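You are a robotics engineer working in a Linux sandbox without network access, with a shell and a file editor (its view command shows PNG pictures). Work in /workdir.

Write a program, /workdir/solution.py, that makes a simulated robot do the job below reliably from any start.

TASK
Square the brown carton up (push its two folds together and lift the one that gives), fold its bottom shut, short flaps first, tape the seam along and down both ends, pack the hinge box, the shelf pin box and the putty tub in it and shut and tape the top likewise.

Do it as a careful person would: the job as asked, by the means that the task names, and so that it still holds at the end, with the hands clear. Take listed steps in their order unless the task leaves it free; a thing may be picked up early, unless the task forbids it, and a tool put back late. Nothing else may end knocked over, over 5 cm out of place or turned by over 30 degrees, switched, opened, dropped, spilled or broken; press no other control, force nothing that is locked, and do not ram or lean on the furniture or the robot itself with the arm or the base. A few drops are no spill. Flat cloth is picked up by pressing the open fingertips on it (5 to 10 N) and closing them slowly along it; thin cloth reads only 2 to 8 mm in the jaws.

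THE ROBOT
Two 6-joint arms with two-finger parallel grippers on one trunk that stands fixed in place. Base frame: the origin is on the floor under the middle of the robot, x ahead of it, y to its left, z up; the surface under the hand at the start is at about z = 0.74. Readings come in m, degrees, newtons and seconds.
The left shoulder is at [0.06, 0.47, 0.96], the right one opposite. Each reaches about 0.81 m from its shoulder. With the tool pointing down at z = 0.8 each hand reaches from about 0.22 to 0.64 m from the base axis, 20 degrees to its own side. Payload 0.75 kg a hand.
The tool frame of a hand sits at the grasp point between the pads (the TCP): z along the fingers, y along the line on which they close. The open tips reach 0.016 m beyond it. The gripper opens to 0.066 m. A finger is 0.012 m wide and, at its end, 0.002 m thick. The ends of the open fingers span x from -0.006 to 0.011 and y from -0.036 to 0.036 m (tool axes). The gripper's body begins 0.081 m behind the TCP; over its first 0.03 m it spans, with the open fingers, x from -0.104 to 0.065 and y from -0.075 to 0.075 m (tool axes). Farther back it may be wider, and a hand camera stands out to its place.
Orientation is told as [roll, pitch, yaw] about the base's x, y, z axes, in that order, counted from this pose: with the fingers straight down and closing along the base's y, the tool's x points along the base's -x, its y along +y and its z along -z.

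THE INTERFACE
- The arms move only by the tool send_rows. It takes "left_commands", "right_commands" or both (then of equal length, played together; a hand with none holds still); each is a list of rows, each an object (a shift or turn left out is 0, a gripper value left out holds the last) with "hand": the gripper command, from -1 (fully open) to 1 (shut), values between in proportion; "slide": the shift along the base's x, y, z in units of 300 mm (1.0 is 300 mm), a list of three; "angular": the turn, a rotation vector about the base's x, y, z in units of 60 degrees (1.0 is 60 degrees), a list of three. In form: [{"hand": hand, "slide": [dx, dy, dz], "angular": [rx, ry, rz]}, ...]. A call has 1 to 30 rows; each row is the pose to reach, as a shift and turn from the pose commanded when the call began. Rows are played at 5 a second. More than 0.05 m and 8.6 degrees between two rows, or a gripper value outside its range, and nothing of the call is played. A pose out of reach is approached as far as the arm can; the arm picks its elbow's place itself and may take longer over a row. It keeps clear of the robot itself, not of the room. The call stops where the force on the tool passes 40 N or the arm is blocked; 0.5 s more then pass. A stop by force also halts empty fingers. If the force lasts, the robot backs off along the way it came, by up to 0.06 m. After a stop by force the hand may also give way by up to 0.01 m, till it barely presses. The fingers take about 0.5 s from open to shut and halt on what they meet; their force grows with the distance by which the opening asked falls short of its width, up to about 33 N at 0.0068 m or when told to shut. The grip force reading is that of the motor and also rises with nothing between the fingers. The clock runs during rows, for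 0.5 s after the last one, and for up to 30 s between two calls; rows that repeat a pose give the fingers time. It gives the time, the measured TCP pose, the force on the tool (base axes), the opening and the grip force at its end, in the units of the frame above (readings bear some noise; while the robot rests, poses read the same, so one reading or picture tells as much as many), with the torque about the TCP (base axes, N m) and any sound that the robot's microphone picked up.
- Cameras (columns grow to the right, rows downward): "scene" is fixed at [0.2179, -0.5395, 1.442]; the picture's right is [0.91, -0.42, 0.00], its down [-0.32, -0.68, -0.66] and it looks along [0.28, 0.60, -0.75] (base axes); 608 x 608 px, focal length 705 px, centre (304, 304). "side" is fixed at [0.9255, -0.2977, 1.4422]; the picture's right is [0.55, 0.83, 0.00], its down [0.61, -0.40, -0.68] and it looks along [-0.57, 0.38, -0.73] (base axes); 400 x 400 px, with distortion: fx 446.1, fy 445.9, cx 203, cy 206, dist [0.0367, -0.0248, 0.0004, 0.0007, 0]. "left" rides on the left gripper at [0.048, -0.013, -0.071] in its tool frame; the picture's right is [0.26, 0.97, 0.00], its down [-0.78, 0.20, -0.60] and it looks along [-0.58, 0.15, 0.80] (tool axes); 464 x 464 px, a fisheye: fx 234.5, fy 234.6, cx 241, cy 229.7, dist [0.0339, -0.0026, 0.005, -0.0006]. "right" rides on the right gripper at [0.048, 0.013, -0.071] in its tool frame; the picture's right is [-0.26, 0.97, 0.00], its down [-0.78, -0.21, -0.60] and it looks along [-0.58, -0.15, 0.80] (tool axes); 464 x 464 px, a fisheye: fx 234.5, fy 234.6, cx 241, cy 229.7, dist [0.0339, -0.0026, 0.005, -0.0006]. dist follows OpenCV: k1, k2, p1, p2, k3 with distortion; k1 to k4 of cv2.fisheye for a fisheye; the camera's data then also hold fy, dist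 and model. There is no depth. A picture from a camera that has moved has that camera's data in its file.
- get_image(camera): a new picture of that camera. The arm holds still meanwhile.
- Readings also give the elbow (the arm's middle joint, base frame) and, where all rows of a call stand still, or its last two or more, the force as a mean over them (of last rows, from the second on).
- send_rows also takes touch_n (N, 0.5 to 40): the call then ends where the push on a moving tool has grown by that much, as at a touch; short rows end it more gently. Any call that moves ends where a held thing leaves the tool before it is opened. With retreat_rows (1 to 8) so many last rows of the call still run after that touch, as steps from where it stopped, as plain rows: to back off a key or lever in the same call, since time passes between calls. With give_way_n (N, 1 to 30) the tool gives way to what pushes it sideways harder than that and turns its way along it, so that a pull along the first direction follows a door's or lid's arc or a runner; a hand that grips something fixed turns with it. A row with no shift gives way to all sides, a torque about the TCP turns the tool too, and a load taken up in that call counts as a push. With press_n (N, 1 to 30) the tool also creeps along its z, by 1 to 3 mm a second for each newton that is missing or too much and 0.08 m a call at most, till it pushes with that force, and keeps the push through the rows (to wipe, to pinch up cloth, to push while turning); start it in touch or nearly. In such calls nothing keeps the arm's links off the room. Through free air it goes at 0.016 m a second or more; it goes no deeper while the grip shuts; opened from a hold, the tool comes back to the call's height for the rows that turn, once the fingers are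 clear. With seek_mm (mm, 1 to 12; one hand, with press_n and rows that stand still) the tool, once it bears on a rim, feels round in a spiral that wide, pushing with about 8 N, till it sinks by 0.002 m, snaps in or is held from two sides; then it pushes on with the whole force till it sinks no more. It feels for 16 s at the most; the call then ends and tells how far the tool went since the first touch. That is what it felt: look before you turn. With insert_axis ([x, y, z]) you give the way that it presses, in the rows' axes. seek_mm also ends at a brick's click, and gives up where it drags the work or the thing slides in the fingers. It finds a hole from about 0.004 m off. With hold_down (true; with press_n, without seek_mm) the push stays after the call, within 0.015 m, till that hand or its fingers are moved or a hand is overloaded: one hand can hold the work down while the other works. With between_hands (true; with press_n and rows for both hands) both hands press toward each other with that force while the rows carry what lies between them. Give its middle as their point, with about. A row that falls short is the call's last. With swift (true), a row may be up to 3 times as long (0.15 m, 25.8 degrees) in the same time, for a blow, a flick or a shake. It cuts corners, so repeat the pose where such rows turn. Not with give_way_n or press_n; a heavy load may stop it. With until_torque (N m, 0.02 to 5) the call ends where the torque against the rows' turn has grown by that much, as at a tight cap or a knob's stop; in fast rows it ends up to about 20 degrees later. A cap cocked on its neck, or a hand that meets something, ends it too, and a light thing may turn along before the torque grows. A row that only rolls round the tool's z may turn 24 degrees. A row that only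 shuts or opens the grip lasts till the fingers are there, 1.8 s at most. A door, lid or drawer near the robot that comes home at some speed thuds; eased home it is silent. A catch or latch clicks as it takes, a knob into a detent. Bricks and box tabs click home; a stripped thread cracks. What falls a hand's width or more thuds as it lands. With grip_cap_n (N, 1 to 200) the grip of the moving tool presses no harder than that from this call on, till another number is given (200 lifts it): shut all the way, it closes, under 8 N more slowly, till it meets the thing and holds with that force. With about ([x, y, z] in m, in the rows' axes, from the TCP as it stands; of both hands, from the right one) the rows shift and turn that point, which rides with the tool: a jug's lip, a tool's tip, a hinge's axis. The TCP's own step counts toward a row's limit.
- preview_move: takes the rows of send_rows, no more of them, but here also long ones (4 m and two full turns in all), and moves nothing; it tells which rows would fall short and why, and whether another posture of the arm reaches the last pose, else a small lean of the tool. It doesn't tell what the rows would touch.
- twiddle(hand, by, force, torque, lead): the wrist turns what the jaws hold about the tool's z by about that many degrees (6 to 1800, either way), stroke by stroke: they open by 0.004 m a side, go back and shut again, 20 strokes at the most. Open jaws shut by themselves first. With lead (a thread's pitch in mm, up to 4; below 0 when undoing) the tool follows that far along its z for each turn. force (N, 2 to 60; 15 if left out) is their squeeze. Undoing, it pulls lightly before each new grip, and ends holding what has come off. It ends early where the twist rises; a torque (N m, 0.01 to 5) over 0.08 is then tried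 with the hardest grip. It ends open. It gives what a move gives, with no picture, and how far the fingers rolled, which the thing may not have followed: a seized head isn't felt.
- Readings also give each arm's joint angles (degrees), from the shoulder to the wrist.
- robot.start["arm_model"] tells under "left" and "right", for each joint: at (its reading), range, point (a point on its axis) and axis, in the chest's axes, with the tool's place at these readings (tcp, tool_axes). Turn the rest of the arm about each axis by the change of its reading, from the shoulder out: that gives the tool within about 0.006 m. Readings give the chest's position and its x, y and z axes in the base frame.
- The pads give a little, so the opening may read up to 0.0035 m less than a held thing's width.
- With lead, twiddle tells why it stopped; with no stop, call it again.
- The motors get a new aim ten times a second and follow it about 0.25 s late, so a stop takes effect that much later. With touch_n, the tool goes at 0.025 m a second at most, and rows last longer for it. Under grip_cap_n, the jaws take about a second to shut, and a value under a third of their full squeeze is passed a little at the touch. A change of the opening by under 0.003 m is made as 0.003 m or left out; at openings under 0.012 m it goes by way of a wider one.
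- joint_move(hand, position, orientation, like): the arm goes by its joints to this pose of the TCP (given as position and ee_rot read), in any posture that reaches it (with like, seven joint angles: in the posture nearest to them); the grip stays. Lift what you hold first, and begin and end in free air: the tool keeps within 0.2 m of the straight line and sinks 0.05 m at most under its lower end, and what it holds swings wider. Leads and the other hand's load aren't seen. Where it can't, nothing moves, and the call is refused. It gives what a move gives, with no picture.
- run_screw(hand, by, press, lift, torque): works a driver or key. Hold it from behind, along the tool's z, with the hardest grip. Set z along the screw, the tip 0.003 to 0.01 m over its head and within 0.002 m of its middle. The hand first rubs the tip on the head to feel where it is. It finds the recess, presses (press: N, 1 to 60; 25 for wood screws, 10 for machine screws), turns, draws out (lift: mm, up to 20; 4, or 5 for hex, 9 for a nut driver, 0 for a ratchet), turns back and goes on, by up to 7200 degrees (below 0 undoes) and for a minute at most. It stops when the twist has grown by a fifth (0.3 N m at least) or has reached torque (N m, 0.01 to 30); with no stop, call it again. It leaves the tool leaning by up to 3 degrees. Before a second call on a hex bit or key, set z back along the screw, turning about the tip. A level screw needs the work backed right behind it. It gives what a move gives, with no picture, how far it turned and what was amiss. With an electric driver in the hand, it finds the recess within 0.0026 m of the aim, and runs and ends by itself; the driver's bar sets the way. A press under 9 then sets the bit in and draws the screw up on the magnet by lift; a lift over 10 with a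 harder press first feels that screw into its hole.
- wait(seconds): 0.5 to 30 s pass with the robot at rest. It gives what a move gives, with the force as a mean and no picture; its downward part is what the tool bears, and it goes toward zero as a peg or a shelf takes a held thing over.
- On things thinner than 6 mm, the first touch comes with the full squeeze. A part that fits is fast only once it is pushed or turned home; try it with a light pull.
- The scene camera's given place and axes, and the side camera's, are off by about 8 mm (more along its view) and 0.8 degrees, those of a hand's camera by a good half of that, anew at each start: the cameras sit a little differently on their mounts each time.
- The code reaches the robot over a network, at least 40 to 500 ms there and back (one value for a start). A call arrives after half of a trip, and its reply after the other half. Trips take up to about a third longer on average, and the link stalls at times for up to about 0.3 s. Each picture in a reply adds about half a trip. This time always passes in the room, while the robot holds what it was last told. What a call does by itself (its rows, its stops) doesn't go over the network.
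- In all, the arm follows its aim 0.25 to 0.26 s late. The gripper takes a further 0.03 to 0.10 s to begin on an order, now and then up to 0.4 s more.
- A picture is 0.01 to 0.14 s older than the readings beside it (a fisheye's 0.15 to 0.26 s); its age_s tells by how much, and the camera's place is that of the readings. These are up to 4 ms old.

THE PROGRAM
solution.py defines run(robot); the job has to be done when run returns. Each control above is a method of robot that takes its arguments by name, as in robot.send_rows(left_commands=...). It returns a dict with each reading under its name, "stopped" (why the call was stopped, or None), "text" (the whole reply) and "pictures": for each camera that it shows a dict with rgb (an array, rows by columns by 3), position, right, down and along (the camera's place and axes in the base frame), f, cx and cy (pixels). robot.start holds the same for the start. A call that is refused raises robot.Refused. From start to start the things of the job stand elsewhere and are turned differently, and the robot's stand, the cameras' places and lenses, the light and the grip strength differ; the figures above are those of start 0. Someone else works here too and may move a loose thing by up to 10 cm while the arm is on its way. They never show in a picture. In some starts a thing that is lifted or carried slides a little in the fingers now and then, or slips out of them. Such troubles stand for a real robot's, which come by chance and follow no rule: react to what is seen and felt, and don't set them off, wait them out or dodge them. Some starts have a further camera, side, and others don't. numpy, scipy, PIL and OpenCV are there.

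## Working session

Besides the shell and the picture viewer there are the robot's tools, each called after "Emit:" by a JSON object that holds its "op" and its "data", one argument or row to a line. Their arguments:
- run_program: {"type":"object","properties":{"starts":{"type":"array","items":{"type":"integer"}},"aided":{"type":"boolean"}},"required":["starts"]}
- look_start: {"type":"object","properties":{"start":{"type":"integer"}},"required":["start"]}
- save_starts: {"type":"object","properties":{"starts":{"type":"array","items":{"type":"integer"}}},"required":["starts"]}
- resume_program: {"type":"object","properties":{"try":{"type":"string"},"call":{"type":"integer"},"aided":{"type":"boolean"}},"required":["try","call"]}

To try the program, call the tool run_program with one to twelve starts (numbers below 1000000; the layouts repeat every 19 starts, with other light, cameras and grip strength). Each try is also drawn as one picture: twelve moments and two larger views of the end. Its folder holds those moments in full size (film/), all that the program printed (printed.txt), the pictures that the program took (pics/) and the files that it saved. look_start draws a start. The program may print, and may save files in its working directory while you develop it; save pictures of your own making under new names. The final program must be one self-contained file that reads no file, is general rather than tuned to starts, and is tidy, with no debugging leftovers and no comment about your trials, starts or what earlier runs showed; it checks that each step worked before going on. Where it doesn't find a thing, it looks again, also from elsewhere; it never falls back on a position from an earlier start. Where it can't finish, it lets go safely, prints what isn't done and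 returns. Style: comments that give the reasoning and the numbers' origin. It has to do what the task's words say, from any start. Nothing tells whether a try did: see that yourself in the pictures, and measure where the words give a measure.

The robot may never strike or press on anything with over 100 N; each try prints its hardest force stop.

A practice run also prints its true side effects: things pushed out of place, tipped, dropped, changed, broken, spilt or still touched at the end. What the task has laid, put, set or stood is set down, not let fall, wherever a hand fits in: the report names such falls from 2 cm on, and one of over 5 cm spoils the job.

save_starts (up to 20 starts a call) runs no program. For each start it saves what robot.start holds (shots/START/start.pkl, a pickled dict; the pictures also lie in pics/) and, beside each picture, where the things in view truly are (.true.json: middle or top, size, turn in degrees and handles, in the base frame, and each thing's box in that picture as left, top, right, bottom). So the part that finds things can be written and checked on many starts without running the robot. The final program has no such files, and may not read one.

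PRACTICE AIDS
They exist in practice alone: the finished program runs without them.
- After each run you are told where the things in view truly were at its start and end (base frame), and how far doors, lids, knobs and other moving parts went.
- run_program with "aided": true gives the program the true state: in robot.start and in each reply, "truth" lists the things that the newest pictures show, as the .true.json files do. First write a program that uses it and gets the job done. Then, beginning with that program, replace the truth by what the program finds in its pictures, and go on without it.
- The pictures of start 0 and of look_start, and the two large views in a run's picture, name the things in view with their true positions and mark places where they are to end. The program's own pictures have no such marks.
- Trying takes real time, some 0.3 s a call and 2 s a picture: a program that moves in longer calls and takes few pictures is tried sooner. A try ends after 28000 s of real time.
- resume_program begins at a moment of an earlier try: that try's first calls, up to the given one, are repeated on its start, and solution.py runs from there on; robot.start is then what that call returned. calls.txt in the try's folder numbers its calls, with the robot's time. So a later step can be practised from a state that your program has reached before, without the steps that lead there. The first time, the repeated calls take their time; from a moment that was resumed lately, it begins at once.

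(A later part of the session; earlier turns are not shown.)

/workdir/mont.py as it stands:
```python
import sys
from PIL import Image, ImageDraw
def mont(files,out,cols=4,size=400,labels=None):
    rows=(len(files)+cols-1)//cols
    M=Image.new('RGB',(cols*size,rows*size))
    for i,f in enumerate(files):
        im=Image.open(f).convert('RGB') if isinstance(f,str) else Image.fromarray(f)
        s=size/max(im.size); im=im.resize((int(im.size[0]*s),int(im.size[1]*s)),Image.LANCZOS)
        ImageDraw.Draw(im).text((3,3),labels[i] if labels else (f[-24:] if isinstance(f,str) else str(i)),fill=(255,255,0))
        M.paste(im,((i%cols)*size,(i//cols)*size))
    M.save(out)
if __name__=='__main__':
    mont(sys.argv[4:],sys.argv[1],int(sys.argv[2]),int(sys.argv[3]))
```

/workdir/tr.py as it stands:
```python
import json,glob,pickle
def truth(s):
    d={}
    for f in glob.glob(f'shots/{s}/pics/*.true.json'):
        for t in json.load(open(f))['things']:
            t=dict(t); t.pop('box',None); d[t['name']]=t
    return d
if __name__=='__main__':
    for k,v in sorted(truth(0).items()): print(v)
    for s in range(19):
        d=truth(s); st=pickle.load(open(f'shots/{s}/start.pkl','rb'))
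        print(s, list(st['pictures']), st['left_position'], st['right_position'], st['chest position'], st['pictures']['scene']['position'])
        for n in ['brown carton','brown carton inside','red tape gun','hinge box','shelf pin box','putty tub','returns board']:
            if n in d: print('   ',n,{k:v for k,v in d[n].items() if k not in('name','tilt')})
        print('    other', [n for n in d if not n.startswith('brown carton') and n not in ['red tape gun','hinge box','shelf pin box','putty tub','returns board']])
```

View /workdir/v/a.png

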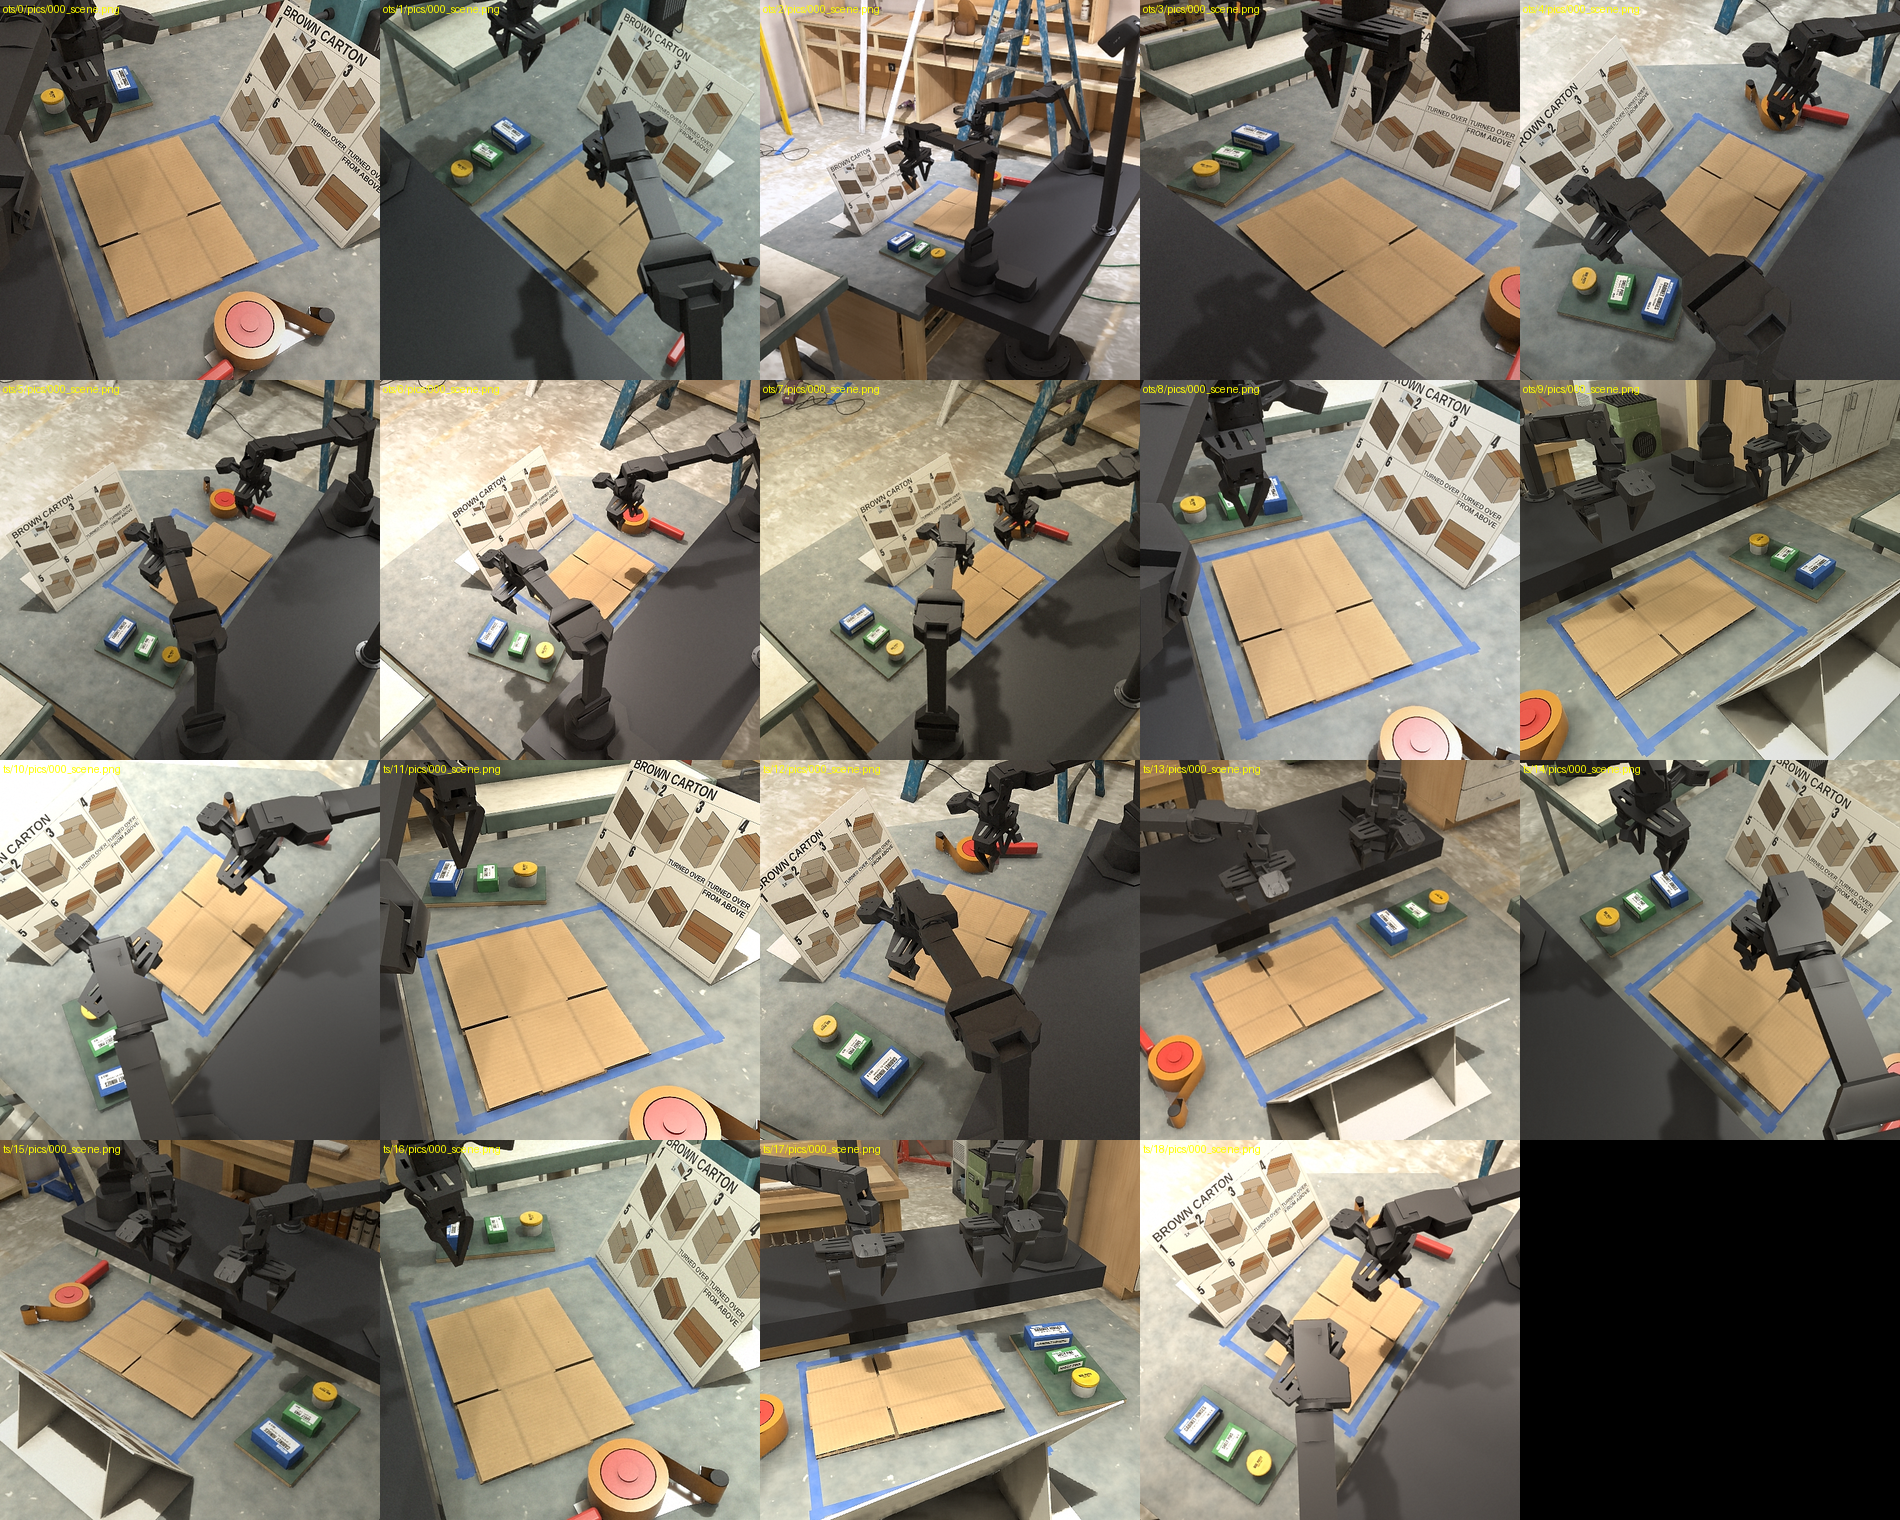

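```bash
cd /workdir; python3 -c "
from PIL import Image
a=Image.open('shots/11/pics/000_scene.png').crop((300,0,608,330)).resize((924,990),Image.LANCZOS)
b=Image.open('shots/0/pics/000_scene.png').crop((300,440,560,608)).resize((780,504),Image.LANCZOS)
c=Image.open('shots/15/pics/000_scene.png').crop((20,180,200,300)).resize((720,480),Image.LANCZOS)
M=Image.new('RGB',(1704,990));M.paste(a,(0,0));M.paste(b,(924,0));M.paste(c,(924,506));M.save('v/a.png')
"; python3 -c "
from tr import *
print(truth(14)['carton leaflet'])"
```

```text
{'name': 'carton leaflet', 'centre': [0.728, 0.154, 0.873], 'size': [0.42, 0.193, 0.265], 'yaw': -98.0, 'tilt': 0, 'foot_top_z': [0.74, 1.005]}
```

View /workdir/v/a.png

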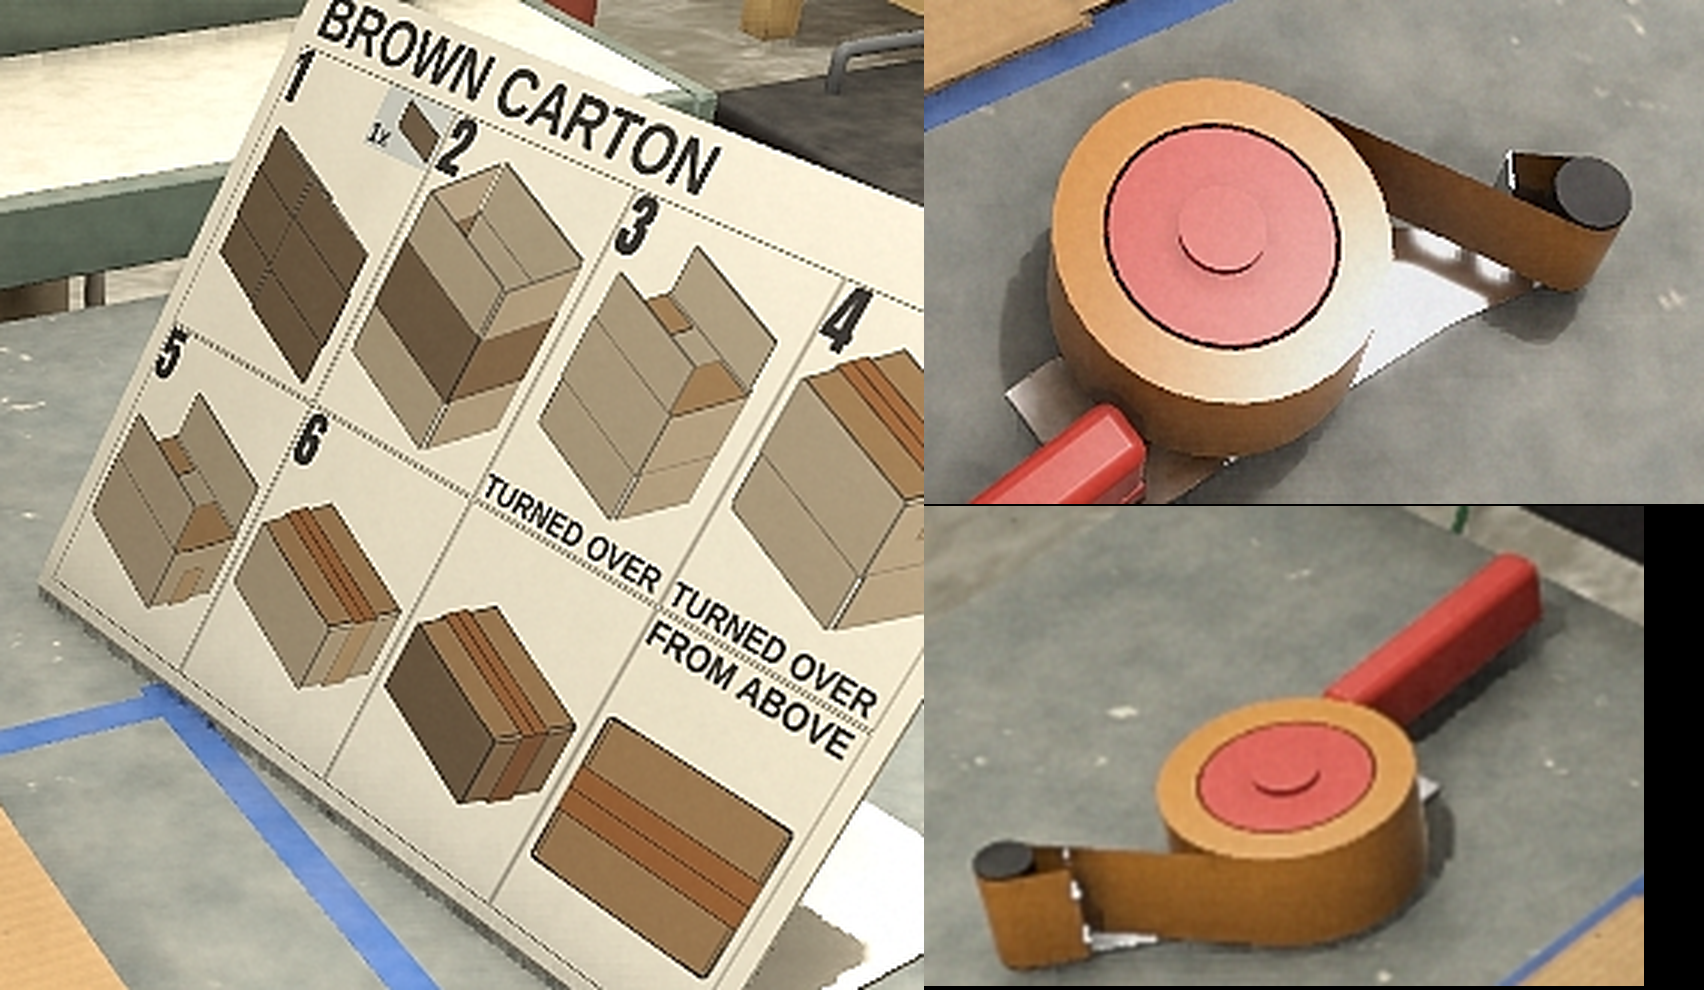

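```bash
cd /workdir; mkdir -p ex; cat > lib0.py <<'E'
import math, time, pickle
import numpy as np
import cv2
from scipy.spatial.transform import Rotation as Rot, Slerp

R_DOWN = np.diag([-1.0, 1.0, -1.0])
def rpy2R(rpy): return Rot.from_euler('xyz', rpy, degrees=True).as_matrix() @ R_DOWN
def R2rpy(R): return Rot.from_matrix(R @ R_DOWN.T).as_euler('xyz', degrees=True)
def rot(axis, deg):
    a = np.array({'x': (1, 0, 0), 'y': (0, 1, 0), 'z': (0, 0, 1)}[axis] if isinstance(axis, str) else axis, float)
    return Rot.from_rotvec(a / np.linalg.norm(a) * math.radians(deg)).as_matrix()
def V(*a): return np.array(a, float)
def unit(v): v = np.asarray(v, float); return v / np.linalg.norm(v)
def ang(Ra, Rb): return math.degrees(Rot.from_matrix(Ra @ Rb.T).magnitude())
def frame(z, y):
    z = unit(z); y = np.asarray(y, float); y = unit(y - z * (y @ z))
    return np.stack([np.cross(y, z), y, z], 1)
np.set_printoptions(precision=4, suppress=True, linewidth=160)

class Bot:
    def __init__(s, robot):
        s.r = robot; s.last = robot.start; s.log = []
        s.cmd = {h: s.pose(h) for h in ('left', 'right')}
        s.n = 0
    def pose(s, h): return np.array(s.last[h + '_position']), rpy2R(s.last[h + '_ee_rot'])
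    def force(s, h): return np.array(s.last[h + '_wrist_force'])
    def width(s, h): return s.last[h + '_width']
    def took(s, rep):
        s.last = {**s.last, **rep}; s.n += 1
        return rep
    def show(s, tag='', hs=('left', 'right')):
        for h in hs:
            p, R = s.pose(h)
            print(f"[{s.n}] {tag} {h[0]} t={s.last['time_s']} p={p} err={(p - s.cmd[h][0]) * 1000} rpy={s.last[h + '_ee_rot']} aerr={ang(R, s.cmd[h][1]):.1f} F={s.last[h + '_wrist_force']} M={s.last[h + '_moment']} w={s.width(h)} q={s.last[h + '_joint angles']} stop={s.last['stopped']}")
    def play(s, paths, **kw):
        n = max(len(v) for v in paths.values())
        for i in range(0, n, 30):
            args = {}; end = {}
            for h, P in paths.items():
                P = (P + [P[-1]] * (n - len(P)))[i:i + 30]
                p0, R0 = s.cmd[h]; rows = []
                for p, R, g in P:
                    row = {'slide': list(map(float, (p - p0) / 0.3)), 'angular': list(map(float, Rot.from_matrix(R @ R0.T).as_rotvec(degrees=True) / 60))}
                    if g is not None: row['hand'] = float(g)
                    rows.append(row)
                args[h + '_commands'] = rows; end[h] = P[-1][:2]
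            rep = s.took(s.r.send_rows(**args, **kw))
            for h in paths: s.cmd[h] = end[h]
            if rep['stopped']:
                print('STOP', rep['stopped'])
                for h in paths: s.cmd[h] = s.pose(h)
                return rep
        return rep
    def line(s, a, b, v=0.15, w=40, g=None, n=None):
        if n is None: n = max(1, math.ceil(np.linalg.norm(b[0] - a[0]) / (v / 5)), math.ceil(ang(a[1], b[1]) / (w / 5)))
        sl = Slerp([0, 1], Rot.from_matrix([a[1], b[1]]))
        return [(a[0] + (b[0] - a[0]) * t, sl(t).as_matrix(), g) for t in np.arange(1, n + 1) / n]
    def go(s, left=None, right=None, v=0.15, w=40, **kw):
        T = {h: t for h, t in (('left', left), ('right', right)) if t is not None}
        T = {h: (np.array(t[0], float) if t[0] is not None else s.cmd[h][0], t[1] if t[1] is not None else s.cmd[h][1], t[2] if len(t) > 2 else None) for h, t in T.items()}
        n = max(len(s.line(s.cmd[h], t, v, w)) for h, t in T.items())
        return s.play({h: s.line(s.cmd[h], t, g=t[2], n=n) for h, t in T.items()}, **kw)
    def settle(s, h, p, R=None, k=2):
        for _ in range(k):
            e = np.array(p) - s.pose(h)[0]
            if np.linalg.norm(e) < 0.001: break
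            s.go(**{h: (s.cmd[h][0] + e, None)})
    def grip(s, h, g, **kw): return s.play({h: [(*s.cmd[h], g)]}, **kw)
    def pic(s, cam, tag=''):
        rep = s.took(s.r.get_image(camera=cam))
        s.log.append((tag, cam, rep, dict(s.last, pictures=None)))
        return rep
    def carton(s, cam='side', tag=''):
        rep = s.pic(cam, tag); out = []
        tr = rep.get('truth') or []
        if isinstance(tr, dict): tr = tr.get('things', tr)
        for t in tr:
            n = t['name']
            if 'now' in t: out.append(f"{n.replace('brown carton ', '').replace(' flap', '')}={t['now']:.0f}")
            elif n not in ('hinge box', 'shelf pin box', 'putty tub', 'returns board', 'carton leaflet'):
                out.append(str({k: v for k, v in t.items() if k not in ('box', 'size')}))
        print(f'[{s.n}] {tag} TRUTH', '; '.join(sorted(out)))
        return {t['name']: t for t in tr}
    def save(s): pickle.dump(s.log, open('log.pkl', 'wb'))

def run(robot):
    b = Bot(robot)
    try: main(b)
    finally: b.save()
E
cat > ex/e1.py <<'E'
def main(b):
    print([k for k in b.r.start], type(b.r.start.get('truth')))
    r=b.go(right=(V(0.33,-0.33,1.0),R_DOWN),left=(V(0.33,0.2,0.95),R_DOWN))
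    print(r.keys(), r['text'], list(r.get('pictures',{})))
    b.show()
    r=b.pic('right'); print(r.keys(), r['text']); print(r.get('truth'))
    # camera looking straight down over the gun
    Rv=rot('y',35)@R_DOWN
    for p in [(0.42,-0.33,0.92),(0.50,-0.32,0.86),(0.33,-0.35,0.88)]:
        b.go(right=(V(*p),Rv)); b.show('',['right']); b.pic('right')
    b.pic('scene'); b.pic('side')
    b.go(right=(V(0.33,-0.33,1.0),R_DOWN))
    b.go(right=(V(0.38,-0.12,0.85),R_DOWN,-1),left=(V(0.38,0.12,0.85),rot('z',-90)@R_DOWN,1)); b.show()
    b.pic('scene'); b.pic('side'); b.pic('left'); b.pic('right')
    print(b.r.preview_move(right_commands=[{'slide':[0.5,0,0]},{'slide':[1.5,0,0]}]))
E
cat > mk.sh <<'E'
#!/bin/bash
cd /workdir; cat lib0.py "$@" > solution.py; python3 -m py_compile solution.py
E
chmod +x mk.sh; ./mk.sh ex/e1.py
```

```text
(no output)
```

Emit:
{"op": "run_program", "data": {
  "starts": [0],
  "aided": true
}}

```text
start 0: the program ran to its end; ended at 17 s after 17 calls; force stops 0; side effects: none; picture: runs/002_start0/film.png
truly, at the start (base frame, m): brown carton middle [0.38, -0.095, 0.742], turned 90.0 degrees; hinge box middle [0.45, 0.378, 0.77], turned -94.0 degrees; brown carton inside top [0.425, -0.095, 0.818], turned 90.0 degrees; shelf pin box middle [0.36, 0.38, 0.767], turned -86.0 degrees; putty tub middle [0.275, 0.381, 0.772], turned -91.0 degrees; brown carton front top flap middle [0.291, -0.095, 0.742], turned to 0.0 degrees (shut 90.0, open 0.0); brown carton back top flap middle [0.291, 0.055, 0.751], turned to 0.0 degrees (shut 90.0, open 0.0); brown carton left top flap middle [0.295, -0.13, 0.748], turned to 0.0 degrees (shut 90.0, open 0.0); brown carton back wall middle [0.38, 0.055, 0.751], turned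 to 178.0 degrees (shut 90.0, open 0.0); brown carton left wall middle [0.38, -0.13, 0.748], turned to 2.0 degrees (shut 90.0, open 0.0); returns board middle [0.365, 0.379, 0.746], turned -91.0 degrees; brown carton right top flap middle [0.295, 0.09, 0.744], turned to -0.0 degrees (shut 90.0, open 0.0); brown carton left bottom flap middle [0.465, -0.13, 0.748], turned to 0.0 degrees (shut 90.0, open 0.0); brown carton front bottom flap middle [0.469, -0.095, 0.742], turned to 0.0 degrees (shut 90.0, open 0.0); brown carton back bottom flap middle [0.469, 0.055, 0.751], turned to 0.0 degrees (shut 90.0, open 0.0); red tape gun middle [0.384, -0.331, 0.769], turned 11.0 degrees
truly, at the end (base frame, m): brown carton middle [0.38, -0.095, 0.742], turned 90.0 degrees; hinge box middle [0.45, 0.378, 0.77], turned -94.0 degrees; brown carton inside top [0.425, -0.095, 0.818], turned 90.0 degrees; shelf pin box middle [0.36, 0.38, 0.767], turned -86.0 degrees; putty tub middle [0.275, 0.381, 0.772], turned -91.0 degrees; brown carton left wall middle [0.38, -0.13, 0.748], turned to 2.0 degrees (shut 90.0, open 0.0); brown carton right wall middle [0.38, 0.09, 0.744], turned to 2.0 degrees (shut 90.0, open 0.0); brown carton back wall middle [0.38, 0.055, 0.751], turned to 178.0 degrees (shut 90.0, open 0.0); brown carton left top flap middle [0.295, -0.13, 0.748], turned to 0.0 degrees (shut 90.0, open 0.0); brown carton left bottom flap middle [0.465, -0.13, 0.748], turned to 0.0 degrees (shut 90.0, open 0.0); brown carton right bottom flap middle [0.465, 0.09, 0.744], turned to -0.0 degrees (shut 90.0, open 0.0); brown carton right top flap middle [0.295, 0.09, 0.744], turned to -0.0 degrees (shut 90.0, open 0.0); brown carton front top flap middle [0.291, -0.095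, 0.742], turned to 0.0 degrees (shut 90.0, open 0.0); brown carton front bottom flap middle [0.469, -0.095, 0.742], turned to 0.0 degrees (shut 90.0, open 0.0); brown carton back bottom flap middle [0.469, 0.055, 0.751], turned to 0.0 degrees (shut 90.0, open 0.0); brown carton back top flap middle [0.291, 0.055, 0.751], turned to 0.0 degrees (shut 90.0, open 0.0)
truly, parts that move: brown carton front top flap turns from 90 (shut) to 0 (open) degrees: 0 at the start, 0 to 0 on the way, 0 at the end; brown carton back top flap turns from 90 (shut) to 0 (open) degrees: 0 at the start, 0 to 0 on the way, 0 at the end; brown carton left top flap turns from 90 (shut) to 0 (open) degrees: 0 at the start, 0 to 0 on the way, 0 at the end; brown carton back wall turns from 90 (shut) to 0 (open) degrees: 178 at the start, 178 to 178 on the way, 178 at the end; brown carton left wall turns from 90 (shut) to 0 (open) degrees: 2 at the start, 2 to 2 on the way, 2 at the end; brown carton right top flap turns from 90 (shut) to 0 (open) degrees: -0 at the start, -0 to -0 on the way, -0 at the end; brown carton left bottom flap turns from 90 (shut) to 0 (open) degrees: 0 at the start, 0 to 0 on the way, 0 at the end; brown carton front bottom flap turns from 90 (shut) to 0 (open) degrees: 0 at the start, 0 to 0 on the way, 0 at the end
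': 'putty tub', 'centre': [0.275, 0.381, 0.772], 'size': [0.054, 0.053, 0.04], 'yaw': -91.0, 'tilt': 0, 'foot_top_z': [0.752, 0.792]}, {'name': 'brown carton left wall', 'centre': [0.38, -0.13, 0.748], 'moves': 'turns', 'axis': [1.0, 0.0, 0.0], 'pivot': [0.38, -0.055, 0.749], 'now': 2.0, 'shut_open': [90.0, 0.0]}, {'name': 'brown carton right wall', 'centre': [0.38, 0.09, 0.744], 'moves': 'turns', 'axis': [1.0, 0.0, 0.0], 'pivot': [0.38, 0.015, 0.743], 'now': 2.0, 'shut_open': [90.0, 0.0]}, {'name': 'brown carton back wall', 'centre': [0.38, 0.055, 0.751], 'moves': 'turns', 'axis': [1.0, 0.0, 0.0], 'pivot': [0.38, 0.165, 0.749], 'now': 178.0, 'shut_open': [90.0, 0.0]}, {'name': 'brown carton left top flap', 'centre': [0.295, -0.13, 0.748], 'handles': [[0.265, -0.13, 0.748]], 'moves': 'turns', 'axis': [0.0, -1.0, -0.03], 'pivot': [0.333, -0.13, 0.748], 'now': 0.0, 'shut_open': [90.0, 0.0]}, {'name': 'brown carton left bottom flap', 'centre': [0.465, -0.13, 0.748], 'handles': [[0.495, -0.106, 0.749]], 'moves': 'turns', 'axis': [0.0, 1.0, 0.03], 'pivot': [0.427, -0.13, 0.748], 'now': 0.0, 'shut_open': [90.0, 0.0]}, {'name': 'brown carton right bottom flap', 'centre': [0.465, 0.09, 0.744], 'handles': [[0.495, 0.066, 0.744]], 'moves': 'turns', 'axis': [0.0, -1.0, -0.03], 'pivot': [0.427, 0.09, 0.744], 'now': -0.0, 'shut_open': [90.0, 0.0]}, {'name': 'brown carton right top flap', 'centre': [0.295, 0.09, 0.744], 'handles': [[0.265, 0.09, 0.744]], 'moves': 'turns', 'axis': [0.0, 1.0, 0.03], 'pivot': [0.333, 0.09, 0.744], 'now': -0.0, 'shut_open': [90.0, 0.0]}, {'name': 'brown carton front top flap', 'centre': [0.291, -0.095, 0.742], 'handles': [[0.261, -0.095, 0.742]], 'moves': 'turns', 'axis': [0.0, 1.0, 0.0], 'pivot': [0.329, -0.095, 0.742], 'now': 0.0, 'shut_open': [90.0, 0.0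]}, {'name': 'brown carton front bottom flap', 'centre': [0.469, -0.095, 0.742], 'handles': [[0.499, -0.131, 0.742]], 'moves': 'turns', 'axis': [0.0, -1.0, 0.0], 'pivot': [0.431, -0.095, 0.742], 'now': 0.0, 'shut_open': [90.0, 0.0]}, {'name': 'brown carton back bottom flap', 'centre': [0.469, 0.055, 0.751], 'handles': [[0.499, 0.09, 0.751]], 'moves': 'turns', 'axis': [0.0, 1.0, 0.0], 'pivot': [0.431, 0.055, 0.751], 'now': 0.0, 'shut_open': [90.0, 0.0]}, {'name': 'brown carton back top flap', 'centre': [0.291, 0.055, 0.751], 'handles': [[0.261, 0.055, 0.751]], 'moves': 'turns', 'axis': [0.0, -1.0, 0.0], 'pivot': [0.329, 0.055, 0.751], 'now': 0.0, 'shut_open': [90.0, 0.0]}], 'pictures': {}}
```

```bash
cd /workdir; ls runs runs/002_start0 runs/002_start0/pics runs/002_start0/film; cut -c1-420 runs/002_start0/printed.txt; cat runs/002_start0/calls.txt | cut -c1-200
```

```text
runs:
002_start0

runs/002_start0:
calls.txt
film
film.png
log.pkl
pics
printed.txt
solution.py

runs/002_start0/film:
00_0s.png
01_0s.png
02_5s.png
03_5s.png
04_10s.png
05_10s.png
06_15s.png
07_15s.png
08_16s.png
09_16s.png
10_17s.png
11_17s.png

runs/002_start0/pics:
000_left.json
000_left.png
000_right.json
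000_right.png
000_scene.json
000_scene.png
000_side.json
000_side.png
002_right.json
002_right.png
004_right.json
004_right.png
007_right.json
007_right.png
009_right.json
009_right.png
010_scene.json
010_scene.png
011_side.json
011_side.png
015_scene.json
015_scene.png
016_side.json
016_side.png
017_left.json
017_left.png
018_right.json
018_right.png
['stopped', 'text', 'time_s', 'left_position', 'left_ee_rot', 'left_wrist_force', 'left_moment', 'left_width', 'left_grip_force', 'left_joint angles', 'left_elbow', 'right_position', 'right_ee_rot', 'right_wrist_force', 'right_moment', 'right_width', 'right_grip_force', 'right_joint angles', 'right_elbow', 'chest position', 'chest axes', 'truth', 'pictures', 'arm_model'] <class 'list'>
dict_keys(['stopped', 'text', 'time_s', 'left_position', 'left_ee_rot', 'left_wrist_force', 'left_moment', 'left_width', 'left_grip_force', 'left_joint angles', 'left_elbow', 'right_position', 'right_ee_rot', 'right_wrist_force', 'right_moment', 'right_width', 'right_grip_force', 'right_joint angles', 'right_elbow', "left joints allow a turn about the tool's z of", "right joints allow a turn about the tool's z of", '
left_position: [0.3306, 0.1996, 0.9559]
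left_ee_rot: [-0.2, -0.4, -0.2]
left_wrist_force: [0.7, -1.0, 2.3]
left_moment: [0.05, 0.11, -0.01]
left_width: 0.066
left_grip_force: 0.1
left_joint angles: [45.1, 7.1, 0.0, 101.3, -0.1, 71.2, 44.9]
left_elbow: [0.1282, 0.4018, 1.2501]
right_position: [0.33, -0.3306, 1.0009]
right_ee_rot: [0.1, 0.7, -0.1]
right_wrist_force: [3.9, 1.9, 1.1]
right_moment: [-0.1, 0.14, 0.01]
right_width: 0.066
right_grip_force: 0.1
right_joint angles: [27.1, -8.7, 0.0, 111.2, 0.4, 78.2, 27.1]
right_elbow: [0.072, -0.4641, 1.2659]
left joints allow a turn about the tool's z of: [220.0, -130.0]
right joints allow a turn about the tool's z of: [140.0, -200.0]
chest position: [-0.0, -0.0001, 0.9599]
chest axes: [[1.0, 0.0, 0.0], [0.0, 1.0, 0.0], [0.0, 0.0, 1.0]] []
[1]  l t=2.7 p=[0.3306 0.1996 0.9559] err=[ 0.6 -0.4  5.9] rpy=[-0.2, -0.4, -0.2] aerr=0.5 F=[0.7, -1.0, 2.3] M=[0.05, 0.11, -0.01] w=0.066 q=[45.1, 7.1, 0.0, 101.3, -0.1, 71.2, 44.9] stop=None
[1]  r t=2.7 p=[ 0.33   -0.3306  1.0009] err=[ 0.  -0.6  0.9] rpy=[0.1, 0.7, -0.1] aerr=0.7 F=[3.9, 1.9, 1.1] M=[-0.1, 0.14, 0.01] w=0.066 q=[27.1, -8.7, 0.0, 111.2, 0.4, 78.2, 27.1] stop=None
dict_keys(['stopped', 'text', 'taken', 'truth', 'pictures']) taken
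[{'name': 'brown carton', 'centre': [0.38, -0.095, 0.742], 'size': [0.22, 0.101, 0.004], 'yaw': 90.0, 'tilt': 0, 'foot_top_z': [0.74, 0.743]}, {'name': 'hinge box', 'centre': [0.45, 0.378, 0.77], 'size': [0.1, 0.052, 0.036], 'yaw': -94.0, 'tilt': 0, 'foot_top_z': [0.752, 0.788]}, {'name': 'brown carton inside', 'top': [0.425, -0.095, 0.818], 'size': [0.208, 0.138], 'yaw': 90.0}, {'name': 'shelf pin box', 'centre': [0
[3]  r t=4.8 p=[ 0.4172 -0.3307  0.9236] err=[-2.8 -0.7  3.6] rpy=[0.5, 34.8, -0.2] aerr=0.7 F=[-5.8, -2.0, 0.0] M=[-0.01, -0.15, 0.0] w=0.066 q=[16.2, 31.4, 0.0, 77.5, 10.1, 104.5, 16.1] stop=None
[5]  r t=6.8 p=[ 0.4967 -0.3184  0.864 ] err=[-3.3  1.6  4. ] rpy=[1.1, 35.2, 0.3] aerr=1.0 F=[-9.1, -1.9, 0.3] M=[0.04, -0.1, 0.0] w=0.066 q=[15.1, 54.0, 0.0, 47.7, 10.3, 112.0, 16.0] stop=None
[7]  r t=9.2 p=[ 0.327  -0.3535  0.88  ] err=[-3.  -3.5  0. ] rpy=[0.3, 35.8, -0.5] aerr=1.1 F=[4.9, 0.2, -1.2] M=[-0.07, 0.07, 0.02] w=0.066 q=[16.6, 20.3, 0.0, 106.3, 10.2, 88.0, 13.6] stop=None
[12]  l t=15.3 p=[0.3783 0.1264 0.85  ] err=[-1.7  6.4  0. ] rpy=[-1.4, 0.3, -89.6] aerr=1.5 F=[-4.0, 4.8, 0.2] M=[-0.02, 0.02, 0.03] w=0.0 q=[46.8, 31.0, 0.0, 86.1, 0.9, 64.1, -43.2] stop=None
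[12]  r t=15.3 p=[ 0.3781 -0.1252  0.853 ] err=[-1.9 -5.2  3. ] rpy=[0.4, 0.3, 0.3] aerr=0.6 F=[-3.6, -3.7, 0.5] M=[0.03, 0.05, -0.04] w=0.066 q=[47.1, 30.1, 0.0, 87.1, 0.6, 62.8, 46.5] stop=None
{'stopped': None, 'text': 'right hand would fall short: row 2 (row 2: the arm is stretched; short by 0.28 m and 0.0 degrees; no clear posture reaches the last pose from here)', 'right hand would fall short': 'row 2 (row 2: the arm is stretched; short by 0.28 m and 0.0 degrees; no clear posture reaches the last pose from here)', 'truth': [{'name': 'brown carton', 'centre': [0.38, -0.095, 0.742], 'size': [0.22, 0.101, 
1 2.7 s send_rows
2 2.9 s get_image
3 4.8 s send_rows
4 5.1 s get_image
5 6.8 s send_rows
6 7.2 s get_image
7 9.2 s send_rows
8 9.5 s get_image
9 9.9 s get_image
10 10.3 s get_image
11 12.2 s send_rows
12 15.3 s send_rows
13 15.6 s get_image
14 16.0 s get_image
15 16.4 s get_image
16 16.8 s get_image
17 17.1 s preview_move
```

```bash
cd /workdir; P=runs/002_start0/pics; python3 mont.py v/a.png 4 480 $P/002_right.png $P/004_right.png $P/007_right.png $P/009_right.png $P/015_scene.png $P/016_side.png $P/017_left.png $P/018_right.png
```

```text
(no output)
```

View /workdir/v/a.png

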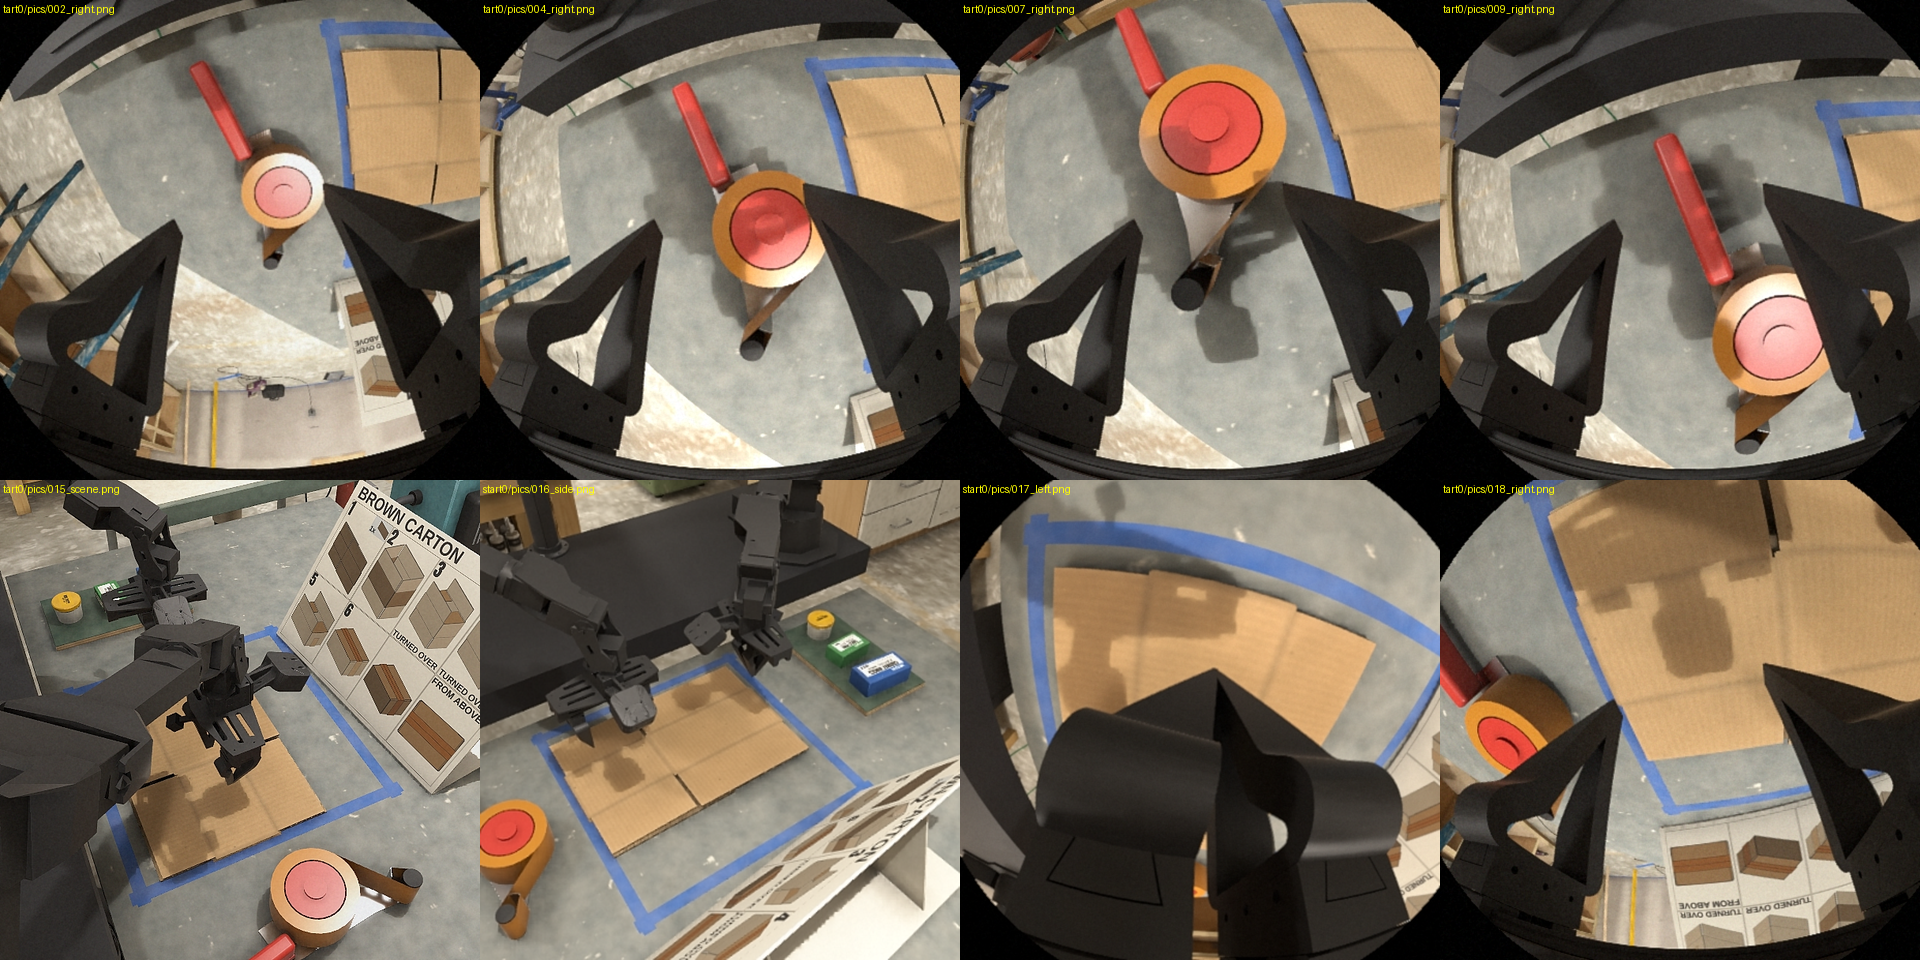

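```bash
cd /workdir; cat > camu.py <<'E'
import numpy as np, cv2, json, pickle
from PIL import Image
from scipy.spatial.transform import Rotation as Rot
class Cam:
    def __init__(s,d):
        s.d=d; s.rgb=d.get('rgb'); s.p=np.array(d['position'],float)
        R=np.stack([d['right'],d['down'],d['along']],1); U,_,Vt=np.linalg.svd(R); s.R=U@Vt
        s.f=np.array([d['f'],d.get('fy',d['f'])]); s.c=np.array([d['cx'],d['cy']]); s.k=d.get('dist'); s.fish=d.get('model')=='fisheye'
    def proj(s,P):
        Q=(np.asarray(P,float)-s.p)@s.R
        if s.fish:
            r=np.hypot(Q[...,0],Q[...,1])+1e-12; t=np.arctan2(r,Q[...,2]); k=s.k
            xy=Q[...,:2]*(t*(1+k[0]*t**2+k[1]*t**4+k[2]*t**6+k[3]*t**8)/r)[...,None]
        else:
            xy=Q[...,:2]/np.maximum(Q[...,2:],1e-3)
            if s.k is not None:
                k=s.k; x,y=xy[...,0],xy[...,1]; r2=np.minimum(x*x+y*y,1.5); a=1+k[0]*r2+k[1]*r2**2+k[4]*r2**3
                xy=np.stack([x*a+2*k[2]*x*y+k[3]*(r2+2*x*x),y*a+k[2]*(r2+2*y*y)+2*k[3]*x*y],-1)
        return xy*s.f+s.c-0.5
    def ray(s,uv):
        xy=(np.asarray(uv,float)+0.5-s.c)/s.f
        if s.fish:
            rd=np.linalg.norm(xy,axis=-1)+1e-12; t=rd.copy(); k=s.k
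            for _ in range(12): t=rd/(1+k[0]*t**2+k[1]*t**4+k[2]*t**6+k[3]*t**8)
            d=np.concatenate([xy*(np.sin(t)/rd)[...,None],np.cos(t)[...,None]],-1)
        else:
            if s.k is not None:
                sh=xy.shape; xy=cv2.undistortPoints(xy.reshape(-1,1,2),np.eye(3),np.array(s.k)).reshape(sh)
            d=np.concatenate([xy,np.ones_like(xy[...,:1])],-1); d/=np.linalg.norm(d,axis=-1,keepdims=True)
        return d@s.R.T
    def on_z(s,uv,z):
        d=s.ray(uv); return s.p+d*((z-s.p[2])/d[...,2])[...,None]
    def ortho(s,x0,x1,y0,y1,z,res=0.001):
        X,Y=np.meshgrid(np.arange(x0,x1,res),np.arange(y1,y0,-res))
        uv=s.proj(np.stack([X,Y,np.full_like(X,z)],-1)).astype(np.float32)
        return cv2.remap(np.ascontiguousarray(s.rgb),uv[...,0],uv[...,1],cv2.INTER_CUBIC)
def load(f):
    d=json.load(open(f[:-4]+'.json')); d['rgb']=np.array(Image.open(f).convert('RGB')); return Cam(d)
def grid(im,x0,x1,y0,y1,res,step=0.05):
    im=im.copy()
    for x in np.arange(np.ceil(x0/step)*step,x1,step):
        u=int(round((x-x0)/res)); cv2.line(im,(u,0),(u,im.shape[0]),(0,255,0),1); cv2.putText(im,f'{x:.2f}',(u+2,12),0,0.4,(255,255,0))
    for y in np.arange(np.ceil(y0/step)*step,y1,step):
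        v=int(round((y1-y)/res)); cv2.line(im,(0,v),(im.shape[1],v),(0,255,0),1); cv2.putText(im,f'{y:.2f}',(2,v-2),0,0.4,(255,255,0))
    return im
E
python3 -c "
from camu import *
P='runs/002_start0/pics/'
ims=[]
for f in ['002_right','004_right','007_right','009_right','000_scene']:
    c=load(P+f+'.png'); a=(0.2,0.6,-0.45,-0.2)
    ims.append(grid(c.ortho(*a,0.795,0.0005),*a,0.0005))
c=load('shots/15/pics/000_scene.png');a=(0.2,0.6,-0.45,-0.2); ims.append(grid(c.ortho(*a,0.795,0.0005),*a,0.0005))
Image.fromarray(np.vstack([np.hstack(ims[:2]),np.hstack(ims[2:4]),np.hstack(ims[4:])])).save('v/a.png')
"
```

```text
(no output)
```

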